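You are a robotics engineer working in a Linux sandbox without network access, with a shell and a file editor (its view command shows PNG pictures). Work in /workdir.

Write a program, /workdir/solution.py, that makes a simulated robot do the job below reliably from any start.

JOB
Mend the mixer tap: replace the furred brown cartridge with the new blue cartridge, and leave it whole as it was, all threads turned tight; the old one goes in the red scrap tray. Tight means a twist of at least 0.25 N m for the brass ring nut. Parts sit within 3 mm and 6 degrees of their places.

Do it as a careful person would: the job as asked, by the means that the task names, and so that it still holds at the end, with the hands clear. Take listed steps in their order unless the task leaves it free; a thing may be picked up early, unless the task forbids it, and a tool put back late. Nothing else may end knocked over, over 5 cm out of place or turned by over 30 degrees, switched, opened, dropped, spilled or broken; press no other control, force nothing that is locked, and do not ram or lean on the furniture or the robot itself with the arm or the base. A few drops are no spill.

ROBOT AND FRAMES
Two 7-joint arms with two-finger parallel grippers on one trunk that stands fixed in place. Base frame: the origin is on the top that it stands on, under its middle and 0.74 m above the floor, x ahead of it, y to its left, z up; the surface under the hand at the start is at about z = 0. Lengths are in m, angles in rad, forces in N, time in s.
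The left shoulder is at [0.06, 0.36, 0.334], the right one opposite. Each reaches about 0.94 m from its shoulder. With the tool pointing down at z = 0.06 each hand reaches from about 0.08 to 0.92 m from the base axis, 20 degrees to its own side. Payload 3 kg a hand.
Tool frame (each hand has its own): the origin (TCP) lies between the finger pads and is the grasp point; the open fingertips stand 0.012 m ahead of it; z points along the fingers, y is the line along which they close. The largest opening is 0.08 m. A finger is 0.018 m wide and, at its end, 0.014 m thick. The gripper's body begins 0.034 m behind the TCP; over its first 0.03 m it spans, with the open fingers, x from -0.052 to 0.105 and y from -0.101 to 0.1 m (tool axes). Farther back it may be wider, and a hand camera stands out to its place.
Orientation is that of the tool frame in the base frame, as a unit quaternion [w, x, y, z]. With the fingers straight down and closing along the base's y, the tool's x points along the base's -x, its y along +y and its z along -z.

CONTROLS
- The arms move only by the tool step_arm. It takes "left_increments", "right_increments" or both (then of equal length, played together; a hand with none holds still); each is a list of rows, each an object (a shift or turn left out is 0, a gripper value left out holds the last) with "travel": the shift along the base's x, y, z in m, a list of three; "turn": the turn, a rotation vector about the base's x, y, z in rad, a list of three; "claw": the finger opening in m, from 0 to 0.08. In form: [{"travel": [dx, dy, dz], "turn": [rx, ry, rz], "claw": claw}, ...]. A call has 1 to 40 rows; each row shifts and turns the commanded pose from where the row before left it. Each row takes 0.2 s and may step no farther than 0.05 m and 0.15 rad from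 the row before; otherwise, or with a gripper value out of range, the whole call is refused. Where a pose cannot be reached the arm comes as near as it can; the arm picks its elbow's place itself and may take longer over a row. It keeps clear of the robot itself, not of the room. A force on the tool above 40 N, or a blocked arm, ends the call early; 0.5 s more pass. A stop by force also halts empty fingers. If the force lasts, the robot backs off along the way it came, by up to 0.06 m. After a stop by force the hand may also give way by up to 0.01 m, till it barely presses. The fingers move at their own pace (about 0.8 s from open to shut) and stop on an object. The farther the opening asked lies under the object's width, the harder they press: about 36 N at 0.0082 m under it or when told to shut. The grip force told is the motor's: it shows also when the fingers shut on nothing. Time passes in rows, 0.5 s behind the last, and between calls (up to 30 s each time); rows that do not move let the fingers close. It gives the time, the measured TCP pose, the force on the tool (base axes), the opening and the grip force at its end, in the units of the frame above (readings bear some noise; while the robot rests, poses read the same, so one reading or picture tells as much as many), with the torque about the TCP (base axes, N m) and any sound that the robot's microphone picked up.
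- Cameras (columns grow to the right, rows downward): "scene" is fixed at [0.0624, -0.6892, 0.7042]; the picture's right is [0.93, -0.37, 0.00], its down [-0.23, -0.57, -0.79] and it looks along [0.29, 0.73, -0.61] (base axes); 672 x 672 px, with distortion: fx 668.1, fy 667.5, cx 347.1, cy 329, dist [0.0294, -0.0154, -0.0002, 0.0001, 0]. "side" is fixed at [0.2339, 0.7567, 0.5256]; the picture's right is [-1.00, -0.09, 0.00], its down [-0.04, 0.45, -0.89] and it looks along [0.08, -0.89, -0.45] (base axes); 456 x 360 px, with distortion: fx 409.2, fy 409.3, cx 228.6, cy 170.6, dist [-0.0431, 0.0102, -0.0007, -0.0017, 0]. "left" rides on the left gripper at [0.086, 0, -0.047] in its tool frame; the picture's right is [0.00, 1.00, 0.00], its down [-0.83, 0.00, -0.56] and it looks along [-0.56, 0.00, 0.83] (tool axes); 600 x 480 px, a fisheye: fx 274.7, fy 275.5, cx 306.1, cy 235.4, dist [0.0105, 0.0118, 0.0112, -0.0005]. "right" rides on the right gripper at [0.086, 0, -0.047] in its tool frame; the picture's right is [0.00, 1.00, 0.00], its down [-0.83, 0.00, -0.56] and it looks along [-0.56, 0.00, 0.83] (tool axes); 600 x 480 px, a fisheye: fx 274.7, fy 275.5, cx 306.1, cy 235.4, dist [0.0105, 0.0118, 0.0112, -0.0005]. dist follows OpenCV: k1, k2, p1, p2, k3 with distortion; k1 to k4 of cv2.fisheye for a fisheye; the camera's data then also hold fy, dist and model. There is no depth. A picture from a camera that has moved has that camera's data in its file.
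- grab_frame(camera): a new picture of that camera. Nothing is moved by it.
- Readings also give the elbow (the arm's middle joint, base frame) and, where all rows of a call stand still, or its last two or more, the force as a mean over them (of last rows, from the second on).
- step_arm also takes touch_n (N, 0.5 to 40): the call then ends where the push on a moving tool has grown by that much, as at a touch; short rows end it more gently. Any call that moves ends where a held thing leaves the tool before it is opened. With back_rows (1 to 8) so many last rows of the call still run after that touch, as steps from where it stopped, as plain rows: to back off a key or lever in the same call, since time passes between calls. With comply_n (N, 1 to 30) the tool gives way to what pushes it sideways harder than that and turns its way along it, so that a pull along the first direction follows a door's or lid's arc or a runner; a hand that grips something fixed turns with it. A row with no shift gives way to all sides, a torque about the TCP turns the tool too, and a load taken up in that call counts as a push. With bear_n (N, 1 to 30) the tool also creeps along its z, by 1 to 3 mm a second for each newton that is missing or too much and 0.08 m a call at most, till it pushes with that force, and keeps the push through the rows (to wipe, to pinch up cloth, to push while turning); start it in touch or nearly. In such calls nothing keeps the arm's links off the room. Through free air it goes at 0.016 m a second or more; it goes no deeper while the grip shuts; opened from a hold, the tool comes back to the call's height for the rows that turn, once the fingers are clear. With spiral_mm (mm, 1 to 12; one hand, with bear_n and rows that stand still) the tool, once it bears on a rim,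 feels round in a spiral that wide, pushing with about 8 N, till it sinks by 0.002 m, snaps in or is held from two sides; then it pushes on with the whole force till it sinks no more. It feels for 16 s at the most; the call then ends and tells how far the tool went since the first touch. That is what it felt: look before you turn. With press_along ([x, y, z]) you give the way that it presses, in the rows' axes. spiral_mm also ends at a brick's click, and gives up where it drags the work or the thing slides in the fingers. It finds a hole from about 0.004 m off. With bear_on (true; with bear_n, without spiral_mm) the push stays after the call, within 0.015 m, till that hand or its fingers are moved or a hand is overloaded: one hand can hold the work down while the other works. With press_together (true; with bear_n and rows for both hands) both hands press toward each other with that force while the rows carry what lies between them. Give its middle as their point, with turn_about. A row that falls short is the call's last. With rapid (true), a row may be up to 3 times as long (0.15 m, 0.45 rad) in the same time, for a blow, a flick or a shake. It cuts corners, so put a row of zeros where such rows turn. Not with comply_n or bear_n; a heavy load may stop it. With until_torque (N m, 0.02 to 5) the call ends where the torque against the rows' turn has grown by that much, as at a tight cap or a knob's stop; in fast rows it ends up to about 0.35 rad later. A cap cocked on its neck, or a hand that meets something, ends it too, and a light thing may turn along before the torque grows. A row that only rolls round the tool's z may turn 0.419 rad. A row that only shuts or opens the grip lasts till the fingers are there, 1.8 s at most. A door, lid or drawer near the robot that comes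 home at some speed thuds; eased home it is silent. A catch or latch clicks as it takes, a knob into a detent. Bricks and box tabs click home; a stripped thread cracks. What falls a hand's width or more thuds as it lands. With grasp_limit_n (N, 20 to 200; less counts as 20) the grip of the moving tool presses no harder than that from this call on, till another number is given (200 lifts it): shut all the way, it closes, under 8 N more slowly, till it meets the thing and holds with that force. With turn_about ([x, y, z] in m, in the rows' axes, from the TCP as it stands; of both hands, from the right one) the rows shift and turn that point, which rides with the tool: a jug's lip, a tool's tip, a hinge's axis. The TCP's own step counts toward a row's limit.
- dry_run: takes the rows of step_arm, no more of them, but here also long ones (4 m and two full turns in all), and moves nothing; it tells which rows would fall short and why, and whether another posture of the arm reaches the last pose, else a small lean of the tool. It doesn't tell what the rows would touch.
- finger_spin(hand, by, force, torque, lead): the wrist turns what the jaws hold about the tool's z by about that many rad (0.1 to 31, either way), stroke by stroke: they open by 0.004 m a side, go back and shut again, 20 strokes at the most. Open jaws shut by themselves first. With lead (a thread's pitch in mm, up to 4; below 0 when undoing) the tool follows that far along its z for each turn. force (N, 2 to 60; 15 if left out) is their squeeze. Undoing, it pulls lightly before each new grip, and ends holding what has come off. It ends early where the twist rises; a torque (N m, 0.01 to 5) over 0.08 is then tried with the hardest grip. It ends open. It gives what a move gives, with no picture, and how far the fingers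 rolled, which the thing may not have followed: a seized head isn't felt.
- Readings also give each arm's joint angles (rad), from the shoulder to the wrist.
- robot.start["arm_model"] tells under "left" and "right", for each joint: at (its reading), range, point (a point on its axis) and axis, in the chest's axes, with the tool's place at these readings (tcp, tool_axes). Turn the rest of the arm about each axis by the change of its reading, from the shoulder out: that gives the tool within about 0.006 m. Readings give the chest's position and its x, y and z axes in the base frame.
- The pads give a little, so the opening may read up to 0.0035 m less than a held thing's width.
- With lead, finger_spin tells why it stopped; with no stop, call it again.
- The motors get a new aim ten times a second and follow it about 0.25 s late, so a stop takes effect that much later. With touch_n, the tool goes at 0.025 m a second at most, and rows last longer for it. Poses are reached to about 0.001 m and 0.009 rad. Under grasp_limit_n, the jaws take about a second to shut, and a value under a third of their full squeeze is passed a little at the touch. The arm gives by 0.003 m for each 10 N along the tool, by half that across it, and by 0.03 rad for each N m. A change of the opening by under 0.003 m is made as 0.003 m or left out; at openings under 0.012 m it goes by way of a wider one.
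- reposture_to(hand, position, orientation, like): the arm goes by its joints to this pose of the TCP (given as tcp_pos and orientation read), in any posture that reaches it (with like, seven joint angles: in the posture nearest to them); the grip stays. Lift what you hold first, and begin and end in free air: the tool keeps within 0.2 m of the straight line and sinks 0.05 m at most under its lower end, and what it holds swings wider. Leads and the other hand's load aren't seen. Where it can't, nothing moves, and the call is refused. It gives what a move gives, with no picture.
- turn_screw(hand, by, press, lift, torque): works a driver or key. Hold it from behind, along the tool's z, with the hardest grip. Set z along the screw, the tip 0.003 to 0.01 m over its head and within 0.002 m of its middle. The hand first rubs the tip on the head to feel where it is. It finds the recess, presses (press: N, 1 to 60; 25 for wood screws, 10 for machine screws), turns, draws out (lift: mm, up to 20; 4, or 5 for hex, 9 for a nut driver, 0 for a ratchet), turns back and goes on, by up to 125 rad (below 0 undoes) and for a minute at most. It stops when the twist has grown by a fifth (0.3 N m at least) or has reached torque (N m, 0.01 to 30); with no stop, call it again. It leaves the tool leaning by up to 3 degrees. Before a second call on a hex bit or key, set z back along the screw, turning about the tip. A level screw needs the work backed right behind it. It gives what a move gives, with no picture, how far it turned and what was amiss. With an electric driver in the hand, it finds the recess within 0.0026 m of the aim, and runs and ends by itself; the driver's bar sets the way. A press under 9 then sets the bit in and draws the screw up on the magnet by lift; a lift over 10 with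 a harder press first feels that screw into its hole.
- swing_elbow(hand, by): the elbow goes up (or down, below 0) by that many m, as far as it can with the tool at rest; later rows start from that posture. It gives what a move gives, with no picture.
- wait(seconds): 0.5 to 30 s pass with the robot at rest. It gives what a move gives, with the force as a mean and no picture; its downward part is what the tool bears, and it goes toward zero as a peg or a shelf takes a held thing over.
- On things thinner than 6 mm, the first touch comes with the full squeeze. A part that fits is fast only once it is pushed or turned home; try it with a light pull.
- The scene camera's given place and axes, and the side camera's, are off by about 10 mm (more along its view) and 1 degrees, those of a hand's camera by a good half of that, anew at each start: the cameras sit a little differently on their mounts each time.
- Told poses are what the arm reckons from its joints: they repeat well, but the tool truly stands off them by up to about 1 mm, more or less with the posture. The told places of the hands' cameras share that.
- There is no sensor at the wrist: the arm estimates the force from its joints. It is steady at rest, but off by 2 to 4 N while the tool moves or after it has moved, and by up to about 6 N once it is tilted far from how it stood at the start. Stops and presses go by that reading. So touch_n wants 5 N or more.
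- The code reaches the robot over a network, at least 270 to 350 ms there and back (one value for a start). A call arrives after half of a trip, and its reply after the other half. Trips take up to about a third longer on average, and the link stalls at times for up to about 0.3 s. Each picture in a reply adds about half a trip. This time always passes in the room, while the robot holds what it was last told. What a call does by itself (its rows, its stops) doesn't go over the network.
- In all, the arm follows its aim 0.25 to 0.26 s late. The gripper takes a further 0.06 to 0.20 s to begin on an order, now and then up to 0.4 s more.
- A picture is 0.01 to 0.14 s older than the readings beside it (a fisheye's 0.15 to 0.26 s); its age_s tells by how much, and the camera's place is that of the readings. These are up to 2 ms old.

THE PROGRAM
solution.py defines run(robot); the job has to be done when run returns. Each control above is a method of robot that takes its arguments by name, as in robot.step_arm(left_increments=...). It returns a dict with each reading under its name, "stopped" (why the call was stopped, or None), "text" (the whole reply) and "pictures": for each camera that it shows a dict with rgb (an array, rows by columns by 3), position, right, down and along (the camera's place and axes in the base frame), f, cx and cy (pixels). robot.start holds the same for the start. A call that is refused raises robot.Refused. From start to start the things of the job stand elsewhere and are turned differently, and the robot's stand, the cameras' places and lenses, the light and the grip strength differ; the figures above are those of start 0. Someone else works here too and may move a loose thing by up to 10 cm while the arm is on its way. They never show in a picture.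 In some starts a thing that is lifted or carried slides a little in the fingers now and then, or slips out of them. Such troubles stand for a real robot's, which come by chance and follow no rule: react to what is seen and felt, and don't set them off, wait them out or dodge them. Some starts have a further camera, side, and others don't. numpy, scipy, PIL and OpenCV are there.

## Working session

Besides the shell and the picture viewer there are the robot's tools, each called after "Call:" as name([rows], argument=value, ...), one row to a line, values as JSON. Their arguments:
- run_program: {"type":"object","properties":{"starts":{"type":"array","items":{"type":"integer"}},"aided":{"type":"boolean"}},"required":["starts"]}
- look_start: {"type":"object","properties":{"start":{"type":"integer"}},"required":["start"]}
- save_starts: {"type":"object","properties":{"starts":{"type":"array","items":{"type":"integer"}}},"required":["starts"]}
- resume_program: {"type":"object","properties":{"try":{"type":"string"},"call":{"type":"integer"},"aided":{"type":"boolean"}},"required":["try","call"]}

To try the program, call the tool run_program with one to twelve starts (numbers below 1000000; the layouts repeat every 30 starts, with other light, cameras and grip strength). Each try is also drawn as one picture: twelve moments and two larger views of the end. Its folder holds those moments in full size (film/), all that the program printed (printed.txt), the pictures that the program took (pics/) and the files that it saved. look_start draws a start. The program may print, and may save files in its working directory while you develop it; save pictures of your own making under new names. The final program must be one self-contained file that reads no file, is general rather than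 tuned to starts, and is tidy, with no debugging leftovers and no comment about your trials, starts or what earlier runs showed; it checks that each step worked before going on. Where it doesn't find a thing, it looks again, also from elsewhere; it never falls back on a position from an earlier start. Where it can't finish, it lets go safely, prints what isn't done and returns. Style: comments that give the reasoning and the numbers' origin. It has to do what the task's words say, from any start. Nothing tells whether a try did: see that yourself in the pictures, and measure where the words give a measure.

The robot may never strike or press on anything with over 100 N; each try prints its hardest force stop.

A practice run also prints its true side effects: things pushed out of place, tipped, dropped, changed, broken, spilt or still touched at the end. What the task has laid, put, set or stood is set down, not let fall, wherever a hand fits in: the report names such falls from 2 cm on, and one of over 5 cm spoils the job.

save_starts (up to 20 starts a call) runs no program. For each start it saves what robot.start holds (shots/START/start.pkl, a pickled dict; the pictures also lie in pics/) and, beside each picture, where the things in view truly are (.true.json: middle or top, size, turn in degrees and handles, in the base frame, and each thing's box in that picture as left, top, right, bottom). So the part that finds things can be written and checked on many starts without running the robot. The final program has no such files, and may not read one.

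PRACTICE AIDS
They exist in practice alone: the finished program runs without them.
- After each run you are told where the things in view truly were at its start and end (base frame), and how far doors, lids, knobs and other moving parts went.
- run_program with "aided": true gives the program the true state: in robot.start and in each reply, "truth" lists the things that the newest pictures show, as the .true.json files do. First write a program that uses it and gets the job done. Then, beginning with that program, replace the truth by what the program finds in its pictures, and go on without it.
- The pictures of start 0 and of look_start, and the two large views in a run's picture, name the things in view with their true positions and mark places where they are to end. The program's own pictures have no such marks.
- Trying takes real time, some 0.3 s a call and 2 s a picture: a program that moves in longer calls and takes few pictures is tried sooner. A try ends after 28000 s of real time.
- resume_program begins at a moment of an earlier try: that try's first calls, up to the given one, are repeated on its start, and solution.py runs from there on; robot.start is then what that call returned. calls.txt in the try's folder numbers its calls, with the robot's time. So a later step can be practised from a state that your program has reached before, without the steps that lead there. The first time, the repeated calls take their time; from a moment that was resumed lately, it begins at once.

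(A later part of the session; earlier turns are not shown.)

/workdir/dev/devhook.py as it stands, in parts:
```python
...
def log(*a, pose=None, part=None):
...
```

Call:
run_program(starts=[120,121,122,123,124,125,126,127], aided=true)

```text
start 120: the program ran to its end; ended at 2106 s after 891 calls; force stops 0; side effects: none; picture: runs/036_start120/film.png
truly, at the start (base frame, m): spare mixer tap middle [0.251, -0.028, 0.069], turned -116.0 degrees; blue cartridge middle [0.246, 0.225, 0.039], turned -90.0 degrees; chrome dome middle [0.275, 0.021, 0.143], turned -116.0 degrees; chrome lever middle [0.258, -0.013, 0.18], turned -116.0 degrees; tap scrap top [0.246, -0.278, 0.004], turned -70.0 degrees; mixer tap leaflet middle [0.512, 0.168, 0.133], turned -84.0 degrees
truly, at the end (base frame, m): spare mixer tap middle [0.251, -0.028, 0.069], turned -116.0 degrees; blue cartridge middle [0.246, 0.225, 0.039], turned -90.0 degrees; brass ring nut middle [0.493, -0.198, 0.014], turned -112.0 degrees; chrome dome middle [0.39, -0.349, 0.023], turned 128.0 degrees; chrome lever middle [0.36, -0.209, 0.008], turned 135.0 degrees; furred brown cartridge middle [0.269, -0.269, 0.039], turned -69.0 degrees; tap scrap top [0.242, -0.281, 0.004], turned -70.0 degrees; red scrap tray middle [0.242, -0.281, 0.013], turned -70.0 degrees; folded teal t-shirt middle [0.083, 0.771, 0.03], turned -89.0 degrees; folded teal t-shirt middle [0.089, 0.776, 0.01], turned -91.0 degrees; wooden linen tray middle [0.408, 0.815, 0.015], turned -90.0 degrees
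Setback: the part slipped out of the fingers.
Setback: the part slipped out of the fingers.
Setback: the fingers met something at the lever.
Setback: the part slipped out of the fingers.
Setback: the fingers met something at the lever.
Setback: the part slipped out of the fingers.
Setback: the part slipped out of the fingers.
Setback: the fingers met something at the old cartridge.
Setback: the fingers met something at the old cartridge.
Setback: the fingers shut to 55 mm, not to 50 mm.
Setback: the fingers met something at the old cartridge.
Setback: the fingers shut to 71 mm, not to 66 mm.

start 121: the program crashed; ended at 1016 s after 479 calls; force stops 2, the hardest at 46 N; side effects: tap old is still touched; picture: runs/036_start121/film.png
truly, at the start (base frame, m): spare mixer tap middle [0.379, -0.044, 0.069], turned -81.0 degrees; blue cartridge middle [0.346, 0.225, 0.039], turned -90.0 degrees; chrome dome middle [0.37, 0.01, 0.143], turned -81.0 degrees; chrome lever middle [0.376, -0.027, 0.18], turned -81.0 degrees; tap scrap top [0.389, -0.286, 0.004], turned -84.0 degrees; mixer tap leaflet middle [0.622, 0.225, 0.133], turned -88.0 degrees; red scrap tray middle [0.389, -0.286, 0.013], turned -84.0 degrees
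truly, at the end (base frame, m): spare mixer tap middle [0.379, -0.044, 0.069], turned -81.0 degrees; blue cartridge middle [0.342, 0.253, 0.039], turned -84.0 degrees; brass ring nut middle [0.46, -0.42, 0.014], turned -55.0 degrees; chrome dome middle [0.539, -0.32, 0.023], turned 168.0 degrees; chrome lever middle [0.51, -0.2, 0.008], turned 165.0 degrees; furred brown cartridge middle [0.388, 0.224, 0.062], turned 179.0 degrees; tap scrap top [0.389, -0.286, 0.004], turned -84.0 degrees; white spares tray middle [0.35, 0.233, 0.007], turned -89.0 degrees; mixer tap leaflet middle [0.622, 0.225, 0.133], turned -88.0 degrees; folded teal t-shirt middle [0.183, 0.771, 0.03], turned -89.0 degrees; folded teal t-shirt middle [0.189, 0.776, 0.01], turned -91.0 degrees
part slipped out of the fingers.
Setback: the part slipped out of the fingers.
Setback: the hand met something on its way.
Setback: the hand met something on its way.
Setback: the fingers met something at the old cartridge.
Traceback (most recent call last):
  File "solution.py", line 1931, in run
    with contextlib.suppress(SystemExit): _run(robot)
                                          ~~~~^^^^^^^
  File "solution.py", line 1845, in run
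    job.persist(step, part)
    ~~~~~~~~~~~^^^^^^^^^^^^
  File "solution.py", line 1904, in _persist2
    return _persist(self, step, part)
  File "solution.py", line 1814, in persist
    return step(part)
  File "solution.py", line 1653, in scrap
    self.take(part)
    ~~~~~~~~~^^^^^^
  File "solution.py", line 1487, in take
    self.fetch(part)
    ~~~~~~~~~~^^^^^^
  File "solution.py", line 1479, in fetch
    self.park(part)
    ~~~~~~~~~^^^^^^
  File "solution.py", line 1579, in park
    self.set_down(part, self.parking())
    ~~~~~~~~~~~~~^^^^^^^^^^^^^^^^^^^^^^
  File "solution.py", line 1543, in set_down
    self.carry_low(part, shifted(tool, (doubt + 0.023) * UP))
    ~~~~~~~~~~~~~~^^^^^^^^^^^^^^^^^^^^^^^^^^^^^^^^^^^^^^^^^^^
  File "solution.py", line 1048, in carry_low
    if self.passes(part, start, end, 0.012, 0.05):
       ~~~~~~~~~~~^^^^^^^^^^^^^^^^^^^^^^^^^^^^^^^
  File "solution.py", line 1027, in passes
    return (swept[:, 2].min() > floor and self.table.gap(swept) > margin
                                          ~~~~~~~~~~~~~~^^^^^^^
  File "solution.py", line 609, in gap
    room = np.maximum(self.room(points), self.room(points - points[:, 2:] * (0.52, 0, 0)))
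                      ~~~~~~~~~^^^^^^^^
  File "solution.py", line 600, in room
    return self.read(self.room_map, points)
           ~~~~~~~~~^^^^^^^^^^^^^^^^^^^^^^^
  File "solution.py", line 596, in read
    return sample(layer, (np.atleast_2d(points)[..., :2] - self.PLANE[0, 0, :2]) / self.CELL)
  File "solution.py", line 252, in sample
    values = cv2.remap(image, flat[..., 0], flat[..., 1], cv2.INTER_LINEAR)
cv2.error: OpenCV(4.12.0) /io/opencv/modules/imgproc/src/imgwarp.cpp:1713: error: (-215:Assertion failed) dst.cols < SHRT_MAX && dst.rows < SHRT_MAX && src.cols < SHRT_MAX && src.rows < SHRT_MAX in function 'remap'

start 122: the program ran to its end; ended at 1716 s after 746 calls; force stops 0; side effects: tap nut was dropped, not set down; tap old was dropped, not set down; tap lever was dropped, not set down; picture: runs/036_start122/film.png
truly, at the start (base frame, m): spare mixer tap middle [0.3, 0.083, 0.069], turned -123.0 degrees; blue cartridge middle [0.346, 0.325, 0.039], turned -90.0 degrees; chrome dome middle [0.33, 0.129, 0.143], turned -123.0 degrees; chrome lever middle [0.309, 0.097, 0.18], turned -123.0 degrees; tap scrap top [0.373, -0.157, 0.004], turned -74.0 degrees; mixer tap leaflet middle [0.578, 0.217, 0.133], turned -86.0 degrees; white spares tray middle [0.348, 0.325, 0.007], turned -90.0 degrees
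truly, at the end (base frame, m): spare mixer tap middle [0.3, 0.083, 0.069], turned -123.0 degrees; blue cartridge middle [0.346, 0.325, 0.039], turned -90.0 degrees; brass ring nut middle [0.38, -0.31, 0.014], turned -107.0 degrees; chrome dome middle [0.527, -0.3, 0.023], turned 96.0 degrees; chrome lever middle [0.56, -0.19, 0.008], turned 0.0 degrees; furred brown cartridge middle [0.336, -0.078, 0.016], turned 118.0 degrees; tap scrap top [0.374, -0.16, 0.004], turned -74.0 degrees; red scrap tray middle [0.374, -0.16, 0.013], turned -74.0 degrees; folded teal t-shirt middle [0.183, 0.871, 0.03], turned -89.0 degrees; folded teal t-shirt middle [0.189, 0.876, 0.01], turned -91.0 degrees; mixer tap leaflet middle [0.578, 0.217, 0.133], turned -86.0 degrees
Setback: the part slipped out of the fingers.
Setback: the part slipped out of the fingers.
Setback: the dome did not come down on the bare top.
Setback: the part slipped out of the fingers.
Setback: the part slipped out of the fingers.
Setback: the old cartridge is no longer where it was.
Setback: the fingers shut to 71 mm, not to 66 mm.
Setback: the fingers met something at the old cartridge.
Setback: the fingers met something at the old cartridge.
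Setback: the fingers shut to 70 mm, not to 62 mm.
Setback: the fingers met something at the old cartridge.
Setback: the fingers shut to 71 mm, not to 64 mm.
Setback: the fingers met something at the old cartridge.
Setback: the fingers met something at the old cartridge.
Giving up: trying again has not helped. Not done: put the old cartridge in the red tray; fit the new cartridge; screw the ring nut tight; fit the dome; fit the lever; see that the old cartridge is still in the tray.

start 123: the program ran to its end; ended at 737 s after 372 calls; force stops 0; side effects: none; picture: runs/036_start123/film.png
truly, at the start (base frame, m): spare mixer tap middle [0.32, -0.04, 0.069], turned -102.0 degrees; blue cartridge middle [0.346, 0.225, 0.039], turned -90.0 degrees; chrome dome middle [0.331, 0.013, 0.143], turned -102.0 degrees; chrome lever middle [0.323, -0.024, 0.18], turned -102.0 degrees; tap scrap top [0.358, -0.287, 0.004], turned -125.0 degrees; mixer tap leaflet middle [0.588, 0.159, 0.133], turned -100.0 degrees; white spares tray middle [0.348, 0.225, 0.007], turned -90.0 degrees
truly, at the end (base frame, m): spare mixer tap middle [0.32, -0.04, 0.069], turned -102.0 degrees; blue cartridge middle [0.346, 0.225, 0.039], turned -90.0 degrees; brass ring nut middle [0.591, -0.421, 0.014], turned -91.0 degrees; chrome dome middle [0.501, -0.351, 0.023], turned 29.0 degrees; chrome lever middle [0.47, -0.23, 0.008], turned 165.0 degrees; furred brown cartridge middle [0.36, -0.279, 0.039], turned -89.0 degrees; tap scrap top [0.361, -0.278, 0.004], turned -129.0 degrees; red scrap tray middle [0.361, -0.278, 0.013], turned -129.0 degrees; folded teal t-shirt middle [0.183, 0.771, 0.03], turned -89.0 degrees; folded teal t-shirt middle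 [0.189, 0.777, 0.01], turned -91.0 degrees
Setback: the part slipped out of the fingers.
Setback: the part slipped out of the fingers.

start 124: the program ran to its end; ended at 760 s after 398 calls; force stops 0; side effects: none; picture: runs/036_start124/film.png
truly, at the start (base frame, m): spare mixer tap middle [0.38, 0.012, 0.069], turned -79.0 degrees; blue cartridge middle [0.346, 0.225, 0.039], turned -90.0 degrees; chrome dome middle [0.37, 0.066, 0.143], turned -79.0 degrees; chrome lever middle [0.377, 0.028, 0.18], turned -79.0 degrees; tap scrap top [0.362, -0.266, 0.004], turned -96.0 degrees; mixer tap leaflet middle [0.613, 0.21, 0.133], turned -85.0 degrees; white spares tray middle [0.348, 0.225, 0.007], turned -90.0 degrees; red scrap tray middle [0.362, -0.266, 0.013], turned -96.0 degrees
truly, at the end (base frame, m): spare mixer tap middle [0.38, 0.012, 0.069], turned -79.0 degrees; blue cartridge middle [0.346, 0.225, 0.039], turned -90.0 degrees; brass ring nut middle [0.411, -0.41, 0.014], turned 39.0 degrees; chrome dome middle [0.51, -0.31, 0.023], turned 174.0 degrees; chrome lever middle [0.49, -0.19, 0.008], turned 165.0 degrees; furred brown cartridge middle [0.361, -0.268, 0.039], turned -125.0 degrees; tap scrap top [0.362, -0.266, 0.004], turned -96.0 degrees; red scrap tray middle [0.362, -0.266, 0.013], turned -96.0 degrees; folded teal t-shirt middle [0.183, 0.771, 0.03], turned -89.0 degrees; folded teal t-shirt middle [0.189, 0.776, 0.01], turned -91.0 degrees
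Setback: the part slipped out of the fingers.
Setback: the part slipped out of the fingers.
Setback: the part slipped out of the fingers.

start 125: the program ran to its end; ended at 1497 s after 724 calls; force stops 0; side effects: tap old was dropped, not set down; tap lever was dropped, not set down; tap nut was dropped, not set down; picture: runs/036_start125/film.png
truly, at the start (base frame, m): spare mixer tap middle [0.279, 0.046, 0.069], turned -107.0 degrees; blue cartridge middle [0.246, 0.275, 0.039], turned -90.0 degrees; chrome dome middle [0.295, 0.098, 0.143], turned -107.0 degrees; chrome lever middle [0.284, 0.061, 0.18], turned -107.0 degrees; tap scrap top [0.317, -0.225, 0.004], turned -116.0 degrees; mixer tap leaflet middle [0.517, 0.246, 0.133], turned -93.0 degrees; red scrap tray middle [0.317, -0.225, 0.013], turned -116.0 degrees
truly, at the end (base frame, m): spare mixer tap middle [0.279, 0.046, 0.069], turned -107.0 degrees; blue cartridge middle [0.246, 0.275, 0.039], turned -90.0 degrees; brass ring nut middle [0.379, -0.38, 0.014], turned -168.0 degrees; chrome dome middle [0.449, -0.301, 0.023], turned -128.0 degrees; chrome lever middle [0.488, -0.161, 0.008], turned -1.0 degrees; furred brown cartridge middle [0.314, -0.233, 0.039], turned -60.0 degrees; tap scrap top [0.316, -0.23, 0.004], turned -116.0 degrees; red scrap tray middle [0.316, -0.23, 0.013], turned -116.0 degrees; folded teal t-shirt middle [0.083, 0.821, 0.03], turned -89.0 degrees; folded teal t-shirt middle [0.089, 0.826, 0.01], turned -91.0 degrees; wooden linen tray middle [0.408, 0.865, 0.015], turned -90.0 degrees
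Setback: the part slipped out of the fingers.
Setback: the part slipped out of the fingers.
Setback: the part slipped out of the fingers.
Setback: the part slipped out of the fingers.

start 126: the program ran to its end; ended at 1234 s after 595 calls; force stops 0; side effects: none; picture: runs/036_start126/film.png
truly, at the start (base frame, m): spare mixer tap middle [0.271, -0.087, 0.069], turned -104.0 degrees; blue cartridge middle [0.246, 0.125, 0.039], turned -90.0 degrees; chrome dome middle [0.284, -0.034, 0.143], turned -104.0 degrees; chrome lever middle [0.275, -0.071, 0.18], turned -104.0 degrees; tap scrap top [0.317, -0.309, 0.004], turned -93.0 degrees; mixer tap leaflet middle [0.517, 0.1, 0.133], turned -87.0 degrees; red scrap tray middle [0.317, -0.309, 0.013], turned -93.0 degrees
truly, at the end (base frame, m): spare mixer tap middle [0.271, -0.087, 0.069], turned -104.0 degrees; blue cartridge middle [0.246, 0.125, 0.039], turned -90.0 degrees; brass ring nut middle [0.34, -0.52, 0.014], turned -1.0 degrees; chrome dome middle [0.48, -0.279, 0.023], turned -100.0 degrees; chrome lever middle [0.41, -0.404, 0.008], turned -150.0 degrees; furred brown cartridge middle [0.307, -0.307, 0.039], turned -110.0 degrees; tap scrap top [0.309, -0.307, 0.004], turned -94.0 degrees; red scrap tray middle [0.309, -0.307, 0.013], turned -94.0 degrees
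Setback: the part slipped out of the fingers.
Setback: the lever is no longer where it was.
Setback: the part slipped out of the fingers.
Setback: the part slipped out of the fingers.
Setback: the part slipped out of the fingers.
Setback: the ring nut did not come down on the bare top.
Setback: a pose was out of reach.
Setback: a pose was out of reach.
Setback: the part slipped out of the fingers.

start 127: the program ran to its end; ended at 1394 s after 651 calls; force stops 0; side effects: none; picture: runs/036_start127/film.png
truly, at the start (base frame, m): spare mixer tap middle [0.302, -0.021, 0.069], turned -80.0 degrees; blue cartridge middle [0.346, 0.225, 0.039], turned -90.0 degrees; chrome dome middle [0.293, 0.033, 0.143], turned -80.0 degrees; chrome lever middle [0.3, -0.005, 0.18], turned -80.0 degrees; tap scrap top [0.331, -0.267, 0.004], turned -90.0 degrees; mixer tap leaflet middle [0.609, 0.216, 0.133], turned -86.0 degrees; white spares tray middle [0.348, 0.225, 0.007], turned -90.0 degrees; red scrap tray middle [0.331, -0.267, 0.013], turned -90.0 degrees
truly, at the end (base frame, m): spare mixer tap middle [0.302, -0.021, 0.069], turned -80.0 degrees; blue cartridge middle [0.346, 0.225, 0.039], turned -90.0 degrees; brass ring nut middle [0.55, -0.391, 0.014], turned -74.0 degrees; chrome dome middle [0.48, -0.3, 0.023], turned 128.0 degrees; chrome lever middle [0.441, -0.18, 0.008], turned 166.0 degrees; furred brown cartridge middle [0.331, -0.268, 0.039], turned -79.0 degrees; tap scrap top [0.331, -0.267, 0.004], turned -90.0 degrees; red scrap tray middle [0.331, -0.267, 0.013], turned -90.0 degrees; folded teal t-shirt middle [0.183, 0.771, 0.03], turned -89.0 degrees; folded teal t-shirt middle [0.189, 0.776, 0.01],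 turned -91.0 degrees
Setback: the part slipped out of the fingers.
Setback: the fingers met something at the lever.
Setback: the part slipped out of the fingers.
Setback: the fingers shut to 0 mm, not to 56 mm.
Setback: the part slipped out of the fingers.
```

```bash
cd /workdir/runs; python /tmp/slips.py 36 | grep inj; grep -E '^# (STEP|DROP|TROUB|grasp|placing|low|mount)|heard' 036_start125/log.txt | cut -c1-170
```

```text
036_start120 inj lever hand [ 0.36 -0.17  0.21] -> ([0.429, -0.123, 0.013], 90) FAIL
036_start120 inj dome hand [ 0.3  -0.05  0.23] -> ([0.28, 0.005, 0.169], 35) FAIL
036_start120 inj oldcartridge hand [ 0.29 -0.04  0.27] -> ([0.45, -0.203, 0.016], 90) FAIL
036_start121 inj dome hand [ 0.42 -0.08  0.23] -> ([0.375, -0.005, 0.168], 35) FAIL
036_start121 inj ringnut hand [ 0.39 -0.07  0.22] -> ([0.543, -0.045, 0.014], 180) FAIL
036_start121 inj oldcartridge hand [ 0.37 -0.06  0.27] -> ([0.376, 0.23, 0.02], 90) FAIL
036_start122 inj lever hand [0.38 0.04 0.22] -> ([0.491, -0.016, 0.012], 179) FAIL
036_start122 inj dome hand [ 0.37 -0.01  0.23] -> ([0.349, 0.067, 0.056], 0) FAIL
036_start122 inj ringnut hand [ 0.35 -0.05  0.22] -> ([0.344, 0.006, 0.047], 0) FAIL
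036_start122 inj oldcartridge hand [0.34 0.07 0.26] -> ([0.341, -0.076, 0.016], 90) FAIL
036_start123 inj dome hand [ 0.38 -0.09  0.23] -> ([0.42, -0.216, 0.038], 83) FAIL
036_start123 inj oldcartridge hand [ 0.34 -0.13  0.28] -> ([0.575, -0.151, 0.016], 90) FAIL
036_start124 inj dome hand [ 0.4  -0.    0.23] -> ([0.374, 0.049, 0.168], 35) FAIL
036_start124 inj ringnut hand [ 0.38 -0.08  0.22] -> ([0.221, 0.089, 0.014], 180) FAIL
036_start124 inj oldcartridge hand [0.37 0.07 0.25] -> ([0.375, 0.072, 0.164], 20) FAIL
036_start125 inj lever hand [ 0.4  -0.08  0.22] -> ([0.416, -0.161, 0.012], 179) FAIL
036_start125 inj dome hand [ 0.37 -0.1   0.23] -> ([0.445, -0.07, 0.023], 180) FAIL
036_start125 inj ringnut hand [0.31 0.01 0.22] -> ([0.389, -0.134, 0.025], 90) FAIL
036_start125 inj oldcartridge hand [0.3  0.02 0.27] -> ([0.404, -0.072, 0.016], 90) FAIL
036_start126 inj lever hand [ 0.35 -0.16  0.21] -> ([0.296, -0.133, 0.041], 11) FAIL
036_start126 inj dome hand [ 0.28 -0.04  0.23] -> ([0.284, -0.034, 0.144], 0) FAIL
036_start126 inj ringnut hand [ 0.32 -0.12  0.22] -> ([0.318, -0.129, 0.047], 180) FAIL
036_start126 inj oldcartridge hand [ 0.28 -0.04  0.25] -> ([0.282, -0.034, 0.147], 0) FAIL
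036_start127 inj lever hand [ 0.37 -0.06  0.22] -> ([0.397, 0.07, 0.013], 90) FAIL
036_start127 inj dome hand [ 0.37 -0.11  0.23] -> ([0.423, 0.036, 0.023], 180) FAIL
036_start127 inj oldcartridge hand [0.29 0.03 0.25] -> ([0.292, 0.032, 0.147], 0) FAIL
# STEP prepare new cartridge
# mount right [-1.0961 -4.9913 -3.4946 -2.0913  3.4026 -9.9337]
# STEP lay_aside lever
[93.6] r p=[0.2954 0.0988 0.2052] yaw=-107.2 lean=[-0.1 -0.1] F=[ 0.9 -0.2 -3.8] Tz=-0.08 w=0.0315 g=34 j7=-0.14 heard: pop
# placing [ 0.45 -0.16  0.  ] lean 0
# low 0.215
[99.3] r p=[ 0.4022 -0.0802  0.2155] yaw=-167.8 lean=[ 0.1 -0.1] F=[-0.3  1.  -0.2] Tz=-0.05 w=0.0435 g=0 j7=0.45 heard: thud, thud
# DROP lever
# TROUBLE the part slipped out of the fingers
# grasp right None skew 149
# placing [ 0.45 -0.16  0.  ] lean 103
# low 0.087
# grasp right None skew 65
# placing [ 0.45 -0.16  0.  ] lean 24
# low 0.077
# grasp right None skew 0
# placing [ 0.45 -0.16  0.  ] lean 0
# low 0.073
# STEP lay_aside dome
[462.7] r p=[0.2959 0.0991 0.1979] yaw=-166.9 lean=[ 0.1 -0.2] F=[ 1.3  0.4 -0.8] Tz=-0.06 w=0.0560 g=34 j7=0.36 heard: pop
# placing [ 0.45 -0.3   0.  ] lean 0
# low 0.233
[468.7] r p=[ 0.3728 -0.1009  0.233 ] yaw=-173.3 lean=[ 0.  -0.2] F=[ 0.6  0.5 -0.8] Tz=0.01 w=0.0680 g=0 j7=0.08 heard: thud
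# DROP dome
# TROUBLE the part slipped out of the fingers
# grasp right None skew 151
# placing [ 0.45 -0.3   0.  ] lean 92
# low 0.088
# grasp right None skew 59
# placing [ 0.45 -0.3   0.  ] lean 2
# low 0.096
# grasp right None skew 0
# placing [ 0.45 -0.3   0.  ] lean 0
# low 0.09
# STEP lay_aside ring nut
# placing [ 0.38 -0.38  0.  ] lean 0
# low 0.221
[801.5] r p=[0.3114 0.0102 0.2204] yaw=-4.4 lean=[ 0.1 -0.2] F=[ 0.6 -0.3  0.9] Tz=-0.01 w=0.0615 g=0 j7=-1.93 heard: thud
# DROP ring nut
# TROUBLE the part slipped out of the fingers
# grasp right None skew 124
# placing [ 0.38 -0.38  0.  ] lean 92
# low 0.076
# grasp right None skew 60
# placing [ 0.38 -0.38  0.  ] lean 5
# low 0.088
# grasp right None skew 0
# placing [ 0.38 -0.38  0.  ] lean 1
# low 0.077
# STEP scrap old cartridge
[1102.8] r p=[0.3017 0.0243 0.2663] yaw=-7.2 lean=[ 11.7 -12.4] F=[ 2.3  0.4 -0.8] Tz=0.00 w=0.0457 g=0 j7=-1.79 heard: thud
# DROP old cartridge
# TROUBLE the part slipped out of the fingers
# grasp right None skew 59
# placing [ 0.51 -0.39  0.  ] lean 92
# low 0.08
# grasp right None skew 43
# placing [ 0.51 -0.39  0.  ] lean 6
# low 0.095
# grasp right None skew 2
# placing [ 0.317 -0.231  0.004] lean 0
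# STEP fit new cartridge
```

```bash
cd /workdir/runs; cat > /tmp/lg.sh <<'EOF'
grep -nE '^# (STEP|DROP|TROUB|grasp|placing|mount|cheapest|examine .* 0\.(1[7-9]|[2-9])|see)|heard|stopped|out of reach' /workdir/runs/$1/log.txt | grep -v 'touch' | sed -E 's/ F=.*w=/ w=/; s/; the commanded.*//' | cut -c1-${2:-170}
EOF
sh /tmp/lg.sh 036_start120 | sed -n 1,90p
```

```text
3:# STEP prepare new cartridge
30:# mount right [-1.2685  4.1962  2.1837 -4.108   8.0369 -2.9855]
46:# examine new cartridge 3 0.4 at [0.247 0.225 0.04 ] tilt 0 ERR [ 1.1 -0.3  0.3] dyaw -1.2 truetilt 0
48:# STEP lay_aside lever
55:[96.2] r p=[0.2751 0.0203 0.1845] yaw=-116.2 lean=[0.2 0.1] w=0.0312 g=35 j7=-0.09 heard: pop
57:# cheapest (np.float64(1.36), 'tilt', 0)
58:# placing [ 0.39 -0.24  0.  ] lean 0
61:[104.1] r p=[ 0.3565 -0.1661  0.2148] yaw=166.3 lean=[-0.1 -0.1] w=0.0433 g=0 j7=0.75 heard: thud
62:# DROP lever
64:# TROUBLE the part slipped out of the fingers
101:# examine lever 4 0.28 at [ 0.429 -0.123  0.012] tilt 89 ERR [-0.4 -0.4 -1.4] dyaw -0.5 truetilt 90
102:# cheapest (np.float64(3.17), 'tilt', -25)
103:# grasp right None skew 64
107:# see lever 0.36 at [ 0.429 -0.123  0.012] tilt 89 ERR [ 0.1  0.3 -1.4] dyaw 0.1 truetilt 90
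111:[242.8] r p=[ 0.3907 -0.1354  0.0671] yaw=-90.8 lean=[25.1 -0.4] w=0.0000 g=28 j7=-2.41 stopped in row 2 (right hand): the held thing left the tool
112:# TROUBLE the part slipped out of the fingers
131:# examine lever 4 0.44 at [ 0.42  -0.105  0.011] tilt 179 ERR [ 0.  -0.4 -1. ] dyaw -0.0 truetilt 179
132:# cheapest (np.float64(8.2), 'tilt', -30)
133:# grasp right None skew 149
137:# see lever 0.38 at [ 0.419 -0.104  0.011] tilt 179 ERR [-0.6  1.2 -1. ] dyaw -1.2 truetilt 179
143:# cheapest (np.float64(8.24), 'tilt', 56)
144:# placing [ 0.39 -0.24  0.  ] lean 93
151:[343.6] r p=[ 0.3872 -0.2373  0.0245] yaw=-95.6 lean=[-39.5  -9.2] w=0.0308 g=35 j7=0.02 stopped in row 10 (right hand): the force on the tool changed by as much as w
152:[344.9] r p=[ 0.3874 -0.2366  0.0239] yaw=-95.6 lean=[-39.5  -9.2] w=0.0308 g=35 j7=0.02 stopped in row 2 (right hand): the force on the tool changed by as much as wa
156:# see lever 0.32 at [ 0.433 -0.249  0.007] tilt 94 ERR [ 0.5 -1.6 -6.3] dyaw -0.9 truetilt 90
174:# examine lever 4 0.3 at [ 0.431 -0.248  0.012] tilt 88 ERR [-0.7 -1.2 -0.9] dyaw -0.6 truetilt 90
175:# cheapest (np.float64(3.11), 'tilt', -25)
176:# grasp right None skew 63
180:# see lever 0.37 at [ 0.432 -0.249  0.012] tilt 88 ERR [-0.5 -2.  -0.9] dyaw -0.3 truetilt 90
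182:[433.5] r p=[ 0.3945 -0.2476  0.0359] yaw=-90.0 lean=[24.7 -0.5] w=0.0542 g=0 j7=-1.72 stopped in row 8 (right hand): the force on the tool changed by as much as was 
183:[434.8] r p=[ 0.3947 -0.2475  0.0357] yaw=-90.0 lean=[24.7 -0.4] w=0.0538 g=0 j7=-1.72 stopped in row 3 (right hand): the force on the tool changed by as much as was 
184:# TROUBLE the fingers met something at the lever
203:# examine lever 4 0.33 at [ 0.431 -0.248  0.012] tilt 90 ERR [-0.1 -1.  -1.3] dyaw -0.4 truetilt 90
204:# cheapest (np.float64(7.59), 'tilt', -15)
205:# grasp right None skew 75
209:# see lever 0.35 at [ 0.431 -0.247  0.012] tilt 90 ERR [ 0.1  0.  -1.3] dyaw -0.7 truetilt 90
216:# cheapest (np.float64(3.66), 'tilt', 50)
217:# placing [ 0.39 -0.24  0.  ] lean 24
224:[537.2] r p=[ 0.3899 -0.2356  0.0149] yaw=-89.1 lean=[-49.5  -0.7] w=0.0308 g=35 j7=0.07 stopped in row 9 (right hand): the force on the tool changed by as much as wa
225:[538.4] r p=[ 0.3899 -0.2354  0.0149] yaw=-89.1 lean=[-49.5  -0.7] w=0.0308 g=35 j7=0.07 stopped in row 2 (right hand): the force on the tool changed by as much as wa
229:# see lever 0.43 at [ 0.432 -0.233  0.008] tilt 11 ERR [-0.  -0.8 -0.5] dyaw 0.1 truetilt 11
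247:# examine lever 4 0.4 at [ 0.431 -0.233  0.008] tilt 10 ERR [-0.8 -0.8 -0.1] dyaw 0.2 truetilt 11
248:# cheapest (np.float64(0.04), 'tilt', -10)
249:# grasp right None skew 1
253:# see lever 0.42 at [ 0.432 -0.232  0.008] tilt 10 ERR [-0.4 -0.4 -0.1] dyaw 0.7 truetilt 11
258:# cheapest (np.float64(1.38), 'tilt', 0)
259:# placing [ 0.39 -0.24  0.  ] lean 1
262:[636.2] r p=[ 0.3968 -0.2325  0.0745] yaw=-130.4 lean=[0.9 4.4] w=0.0000 g=28 j7=0.39 stopped in row 16 (right hand): the held thing left the tool
263:# TROUBLE the part slipped out of the fingers
282:# examine lever 4 0.41 at [ 0.338 -0.267  0.011] tilt 179 ERR [-0.2 -0.9 -0.8] dyaw -0.2 truetilt 179
283:# cheapest (np.float64(7.95), 'tilt', 55)
284:# grasp right None skew 125
288:# see lever 0.46 at [ 0.338 -0.267  0.011] tilt 179 ERR [ 0.2 -0.6 -0.8] dyaw -0.6 truetilt 179
293:# cheapest (np.float64(8.32), 'tilt', -30)
294:# placing [ 0.39 -0.24  0.  ] lean 95
300:[742.2] r p=[ 0.3914 -0.2419  0.0218] yaw=-58.9 lean=[28.4 17. ] w=0.0308 g=35 j7=-1.93 stopped in row 9 (right hand): the force on the tool changed by as much as was
301:[743.5] r p=[ 0.3919 -0.2424  0.0213] yaw=-58.9 lean=[28.4 17. ] w=0.0308 g=35 j7=-1.93 stopped in row 2 (right hand): the force on the tool changed by as much as was
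305:# see lever 0.26 at [ 0.423 -0.215  0.015] tilt 95 ERR [ 4.8 -7.2  2.4] dyaw -12.8 truetilt 90
323:# examine lever 4 0.35 at [ 0.417 -0.209  0.012] tilt 88 ERR [-0.7 -1.  -1.4] dyaw -0.2 truetilt 90
324:# cheapest (np.float64(5.13), 'tilt', -25)
325:# grasp right None skew 63
329:# see lever 0.34 at [ 0.418 -0.209  0.012] tilt 88 ERR [ 0.1 -1.4 -1.4] dyaw -0.0 truetilt 90
334:# cheapest (np.float64(2.99), 'tilt', 52)
335:# placing [ 0.39 -0.24  0.  ] lean 12
342:[849.1] r p=[ 0.3924 -0.2419  0.0185] yaw=133.8 lean=[38.3 39.9] w=0.0308 g=35 j7=0.00 stopped in row 8 (right hand): the force on the tool changed by as much as was 
343:[850.3] r p=[ 0.3924 -0.2417  0.0182] yaw=133.8 lean=[38.3 39.9] w=0.0308 g=35 j7=-0.00 stopped in row 2 (right hand): the force on the tool changed by as much as was
347:# see lever 0.38 at [ 0.429 -0.208  0.008] tilt 11 ERR [ 0.9 -0.4 -0.5] dyaw 0.7 truetilt 11
365:# examine lever 4 0.39 at [ 0.428 -0.209  0.009] tilt 10 ERR [ 0.1 -0.7  0.5] dyaw 0.4 truetilt 11
366:# cheapest (np.float64(1.37), 'tilt', -20)
367:# grasp right 0.0 skew 17
371:# see lever 0.26 at [ 0.429 -0.209  0.009] tilt 10 ERR [ 1.3 -1.   0.5] dyaw -0.4 truetilt 11
373:[933.7] r p=[ 0.4464 -0.194   0.0235] yaw=-0.9 lean=[ 0.7 19.6] w=0.0538 g=0 j7=-2.05 stopped in row 9 (right hand): the force on the tool changed by as much as was a
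374:[935.0] r p=[ 0.4458 -0.1934  0.0236] yaw=-1.0 lean=[ 0.5 19.9] w=0.0538 g=0 j7=-2.05 stopped in row 2 (right hand): the force on the tool changed by as much as was a
375:# TROUBLE the fingers met something at the lever
394:# examine lever 4 0.4 at [ 0.427 -0.209  0.009] tilt 10 ERR [-0.7 -1.   0.6] dyaw 0.0 truetilt 11
395:# cheapest (np.float64(8.93), 'tilt', 20)
396:# grasp right 0.0 skew 14
400:# see lever 0.36 at [ 0.427 -0.209  0.009] tilt 10 ERR [-0.7 -1.4  0.6] dyaw -0.5 truetilt 11
405:# cheapest (np.float64(1.3), 'tilt', 17)
406:# placing [ 0.39 -0.24  0.  ] lean 8
411:[1037.5] r p=[ 0.4332 -0.2841  0.019 ] yaw=179.9 lean=[-0.2 17.2] w=0.0152 g=35 j7=0.62 stopped in row 15 (right hand): the force on the tool changed by as much as wa
412:[1038.8] r p=[ 0.4332 -0.2841  0.0182] yaw=179.9 lean=[-0.2 17.2] w=0.0152 g=35 j7=0.62 stopped in row 2 (right hand): the force on the tool changed by as much as was
416:# see lever 0.01 at [ 0.425 -0.284  0.008] tilt 11 ERR [13.7 -0.5 -0.5] dyaw -37.9 truetilt 11
434:# examine lever 4 0.39 at [ 0.411 -0.284  0.008] tilt 10 ERR [-0.  -0.2  0. ] dyaw -0.2 truetilt 11
435:# cheapest (np.float64(0.02), 'tilt', -10)
436:# grasp right None skew 0
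440:# see lever 0.44 at [ 0.411 -0.284  0.008] tilt 10 ERR [-0.3 -0.4  0. ] dyaw 0.2 truetilt 11
445:# cheapest (np.float64(1.37), 'tilt', 0)
446:# placing [ 0.39 -0.24  0.  ] lean 1
453:[1137.1] r p=[ 0.389  -0.2391  0.0172] yaw=135.1 lean=[-0.6  0.6] w=0.0312 g=34 j7=1.22 stopped in row 9 (right hand): the force on the tool changed by as much as was
```

```bash
cd /workdir/dev; wc -l src/*.py; cat src/p0_head.py src/p1_geometry.py src/p2_shapes.py
```

```text
   13 src/p0_head.py
   67 src/p1_geometry.py
  150 src/p2_shapes.py
  208 src/p3_view.py
  192 src/p4_survey.py
  131 src/p5_find.py
  185 src/p6_arm.py
  352 src/p7_scout.py
  553 src/p8_job.py
 1851 total
"""Mends the mixer tap: the furred cartridge goes into the red tray, the blue one into the tap.

The right arm does all the work and sees by its hand's camera alone.
 1. It finds the tap by its granite slab, corrects the camera's mount on the slab's speckles,
    maps the free table top, and finds the red tray and the blue cartridge.
 2. It takes off lever, dome and ring nut, stands each on a free spot, and sets the old
    cartridge down in the red tray.
 3. It puts in the new cartridge with its lug in the slot, screws the nut down till the measured
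    twist is enough, and presses dome and lever home till they snap.
Parts are found by fitting the edges of their shapes to the pictures: before each grip, in the
fingers before each fitting, and once more on their seats. A step that fails begins again with a
new look, so a part that has been moved or has slipped is searched for and taken up again.
"""
import contextlib
import itertools

import cv2
import numpy as np
from scipy.optimize import least_squares
from scipy.spatial.transform import Rotation

MM = 0.001
DEG = np.pi / 180
UP = np.array([0.0, 0.0, 1.0])


# --------------------------------------------------------------------------------------------
# Frames. A pose is a 4 x 4 matrix; lengths are in m and angles in rad unless MM or DEG says so.
# --------------------------------------------------------------------------------------------

def frame(place=(0, 0, 0), turn=(0, 0, 0)):
    pose = np.eye(4)
    pose[:3, :3] = Rotation.from_rotvec(turn).as_matrix()
    pose[:3, 3] = place
    return pose


def upright(x, y, z=0.0, yaw=0.0):
    return frame((x, y, z), (0, 0, yaw))


def carry(pose, points):
    return points @ pose[:3, :3].T + pose[:3, 3]


def inverse(pose):
    return np.linalg.inv(pose)


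def shifted(pose, shift):
    return frame(shift) @ pose


def turned(pose, turn, about):
    """The pose after a turn (base axes) about a point."""
    return frame(about, turn) @ frame(-about) @ pose


def heading(vector):
    return float(np.arctan2(vector[1], vector[0]))


def toward(angle):
    return np.array([np.cos(angle), np.sin(angle), 0.0])


def wrap(angle):
    return (angle + np.pi) % (2 * np.pi) - np.pi


def apart(a, b):
    """Distance of two points as seen from above."""
    return float(np.hypot(a[0] - b[0], a[1] - b[1]))


def grid(xs, ys, z):
    x, y = np.meshgrid(xs, ys)
    return np.stack([x, y, np.full_like(x, z)], -1)


# --------------------------------------------------------------------------------------------
# Shapes. Each has its origin at the foot of its axis and x toward its arm, lug or spout.
# --------------------------------------------------------------------------------------------

class Shape:
    """A turned body with boxes on it, and the edges that it shows. Given in mm.

    profile: (radius, height) from the foot up; bore: the same for the hollow inside it.
    rings: (radius, height) of its circular edges. boxes: (x from, x to, half width, z from, z to).
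    lines: further edges, as pairs of points. step: the spacing of the points on the edges.
    """

    def __init__(self, profile=(), bore=(), rings=(), boxes=(), lines=(), step=2.5):
        self.profile = np.array(profile, float).reshape(-1, 2) * MM
        self.bore = np.array(bore, float).reshape(-1, 2) * MM
        self.boxes = np.array(boxes, float).reshape(-1, 5) * MM
        self.step = step * MM
        lines = [np.array(line, float) * MM for line in lines]
        for x0, x1, half, z0, z1 in self.boxes:
            corners = np.array([(x, y, z) for x in (x0, x1) for y in (-half, half) for z in (z0, z1)])
            lines += [corners[[i, i | bit]] for i in range(8) for bit in (1, 2, 4) if not i & bit]
        self.fixed = [self.along(*line) for line in lines]
        for radius, z in np.array(rings, float).reshape(-1, 2) * MM:
            a = np.linspace(0, 2 * np.pi, int(2 * np.pi * radius / self.step), endpoint=False)
            self.fixed.append(np.column_stack([radius * np.cos(a), radius * np.sin(a), z + 0 * a,
                                               -np.sin(a), np.cos(a), 0 * a]))

    def along(self, a, b):
        """Rows of (point, direction) along a straight edge."""
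        length = np.linalg.norm(b - a)
        count = max(1, round(length / self.step))
        shares = (np.arange(count)[:, None] + 0.5) / count
        return np.hstack([a + shares * (b - a), np.tile((b - a) / length, (count, 1))])

    def contains(self, points, margin=0.0):
        x, y, z = np.moveaxis(points, -1, 0)
        inside = np.zeros(x.shape, bool)
        if len(self.profile):
            radii, heights = self.profile.T
            inside |= ((z > heights[0] - margin) & (z < heights[-1] + margin)
                       & (np.hypot(x, y) < np.interp(z, heights, radii) + margin))
        for x0, x1, half, z0, z1 in self.boxes:
            inside |= ((x > x0 - margin) & (x < x1 + margin) & (abs(y) < half + margin)
                       & (z > z0 - margin) & (z < z1 + margin))
        return inside

    def hides(self, points, eye):
        """Which points this shape hides from the eye: each ray is walked for 15 cm."""
        rays = eye - points
        rays /= np.linalg.norm(rays, axis=1, keepdims=True)
        walk = points[:, None] + np.geomspace(1 * MM, 0.15, 26)[:, None] * rays[:, None]
        solid = self.contains(walk, -0.3 * MM)
        if len(self.bore):
            radii, heights = self.bore.T
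            solid &= np.hypot(walk[..., 0], walk[..., 1]) > np.interp(walk[..., 2], heights, radii + 0.3 * MM)
        return solid.any(1)

    def edges(self, eye):
        """Points and directions of the edges seen from the eye, outlines of round walls included."""
        rows = list(self.fixed)
        for (r0, z0), (r1, z1) in zip(self.profile, self.profile[1:]):
            graze = (r0 + (r1 - r0) * (eye[2] - z0) / max(z1 - z0, 1e-9)) / np.hypot(*eye[:2])
            if z1 - z0 > 5 * MM and abs(graze) < 1:
                for side in (-1, 1):
                    out = toward(heading(eye) + side * np.arccos(graze))
                    rows.append(self.along(r0 * out + z0 * UP, r1 * out + z1 * UP))
        rows = np.vstack(rows)
        rows = rows[~self.hides(rows[:, :3], eye)]
        return rows[:, :3], rows[:, 3:]


class Slab(Shape):
    """The granite plate. Only its outline against the wood is a usable edge."""

    def edges(self, eye):
        x0, x1, half, _, top = self.boxes[0]
        corners = np.array([(x0, -half, 0), (x1, -half, 0), (x1, half, 0), (x0, half, 0)])
        rows = []
        for a, b in zip(corners, np.roll(corners, -1, 0)):
            lift = top * UP * (np.cross(b - a, eye - a)[2] > 0)  # from outside, the foot's edge shows
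            rows.append(self.along(a + lift, b + lift)[2:-2])
        rows = np.vstack(rows)
        return rows[:, :3], rows[:, 3:]


def polygon(x, y, z, radius, sides):
    corners = [(x, y, z) + radius * toward(angle + np.pi / sides) for angle in np.linspace(0, 2 * np.pi, sides + 1)]
    return list(zip(corners, corners[1:]))


class Part:
    """A loose part; heights are in mm, on its axis.

    width: across the fingers. grips: the TCP's height when it is taken standing and lying.
    seat: its foot's height above the table when fitted. mouth: that where it begins to engage.
    rests: its poses on a level top, as (turn in degrees, height of its origin); upright first.
    key: the way its x points when fitted, from the spout's; None if it is round.
    """

    def __init__(self, name, shape, width, grips, seat, mouth, rests, key=None):
        self.name, self.shape, self.key = name, shape, key
        self.width, self.grip, self.low_grip, self.seat, self.mouth = np.array([width, *grips, seat, mouth]) * MM
        self.rests = [frame(height * MM * UP, np.array(turn) * DEG) for turn, height in rests]
        self.points = np.vstack(shape.fixed)[:, :3]
        self.middle = (self.points.min(0) + self.points.max(0)) / 2
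        # Propped up on a rim or an edge, it is pitched from one of its rests, with one end on the top.
        pitched = [frame(turn=(0, pitch * DEG, 0)) @ rest for rest in self.rests for pitch in (-36, -24, -12, 12, 24, 36)]
        self.leans = [shifted(pose, -self.lowest(pose) * UP) for pose in pitched]

    def lowest(self, pose):
        return carry(pose, self.points)[:, 2].min()


# All sizes were measured on this make of tap, by fitting these shapes to close views of it.
SLAB_TOP = 0.032
SLAB = Slab(boxes=[(-65, 150, 80, 0, 32)], step=4)
BODY = Shape(profile=[(27, 32), (27, 120), (22.5, 120.1), (22.5, 138)], boxes=[(0, 176, 14, 70, 128)])
WHOLE_TAP = Shape(profile=[(30, 32), (30, 195)], boxes=[(0, 176, 14, 32, 128), (0, 92, 8, 128, 192)])
TRUNK = Shape(profile=[(48, 0), (48, 60)], boxes=[(-60, 76, 32, 0, 130)])  # the robot's own, at the base's origin

# The lever's arm has rounded edges, which show as double lines, and two dots; its hub has a square socket.
LEVER = Part('lever', Shape(profile=[(15.8, 0), (15.8, 22), (13.5, 24)], bore=[(5, 14), (-1, 14.1)],
                            rings=[(15.8, 0), (15.8, 22), (13.5, 24)], boxes=[(14, 92, 7.5, 16, 20.5)],
                            lines=[[(15, y, 22), (90, y, 22)] for y in (-5.6, 5.6)] + [[(90, -5.6, 22), (90, 5.6, 22)]]
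                            + polygon(26, 3, 22.4, 2.2, 6) + polygon(26, -3, 22.4, 2.2, 6) + polygon(0, 0, 0, 7.2, 4)),
             width=32, grips=(17, 1), seat=168, mouth=182, key=0.0,
             rests=[((0, 11, 0), 3), ((90, 4.2, -4.2), 16), ((-90, 4.2, 4.2), 16), ((180, 0, -2.4), 24)])
DOME = Part('dome', Shape(profile=[(28.5, 0), (28.3, 37.5), (19.9, 46)], bore=[(26.5, 37), (13, 44)],
                          rings=[(28.5, 0), (26.5, 0), (28, 37.5), (19.9, 46), (13, 46)]),
            width=56, grips=(36, 24), seat=120, mouth=156, rests=[((0, 0, 0), 0), ((0, 90, 0), 28), ((0, 180, 0), 46)])
NUT = Part('ring nut', Shape(profile=[(25.1, 0), (25.1, 27), (24.2, 28)], bore=[(22, 24), (12.1, 24.1)],
                             rings=[(25.1, 0), (22, 0), (25.1, 27), (24.2, 28), (12.1, 28)]),
           width=50, grips=(23, 16), seat=128, mouth=152, rests=[((0, 0, 0), 0), ((0, 90, 0), 25), ((0, 180, 0), 28)])


def cartridge(name, band):
    """Body, collar, square stem, and the lug that has to enter the tap's slot."""
    shape = Shape(profile=[(17.7, 1.5), (17.7, 39.3), (11.6, 40), (11.6, 50)],
                  rings=[(17.7, 1.5), (17.7, 39.3), (11.6, 40), (10.6, 50), *band],
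                  boxes=[(-4.8, 4.8, 4.8, 50, 69.5), (16.9, 20.9, 2.6, 8.7, 22.2)])
    return Part(name, shape, width=34, grips=(42, 35), seat=112, mouth=138, key=-90 * DEG,
                rests=[((0, 0, 0), 0), ((0, -90, 0), 17)])


OLD = cartridge('old cartridge', band=[])
NEW = cartridge('new cartridge', band=[(17.9, 7.2), (17.9, 10.8)])
PARTS = (LEVER, DOME, NUT, OLD, NEW)
LUG = Shape(boxes=[(17.9, 20.9, 2.6, 13, 22.2)], step=1)  # what shows of it above the white band
```

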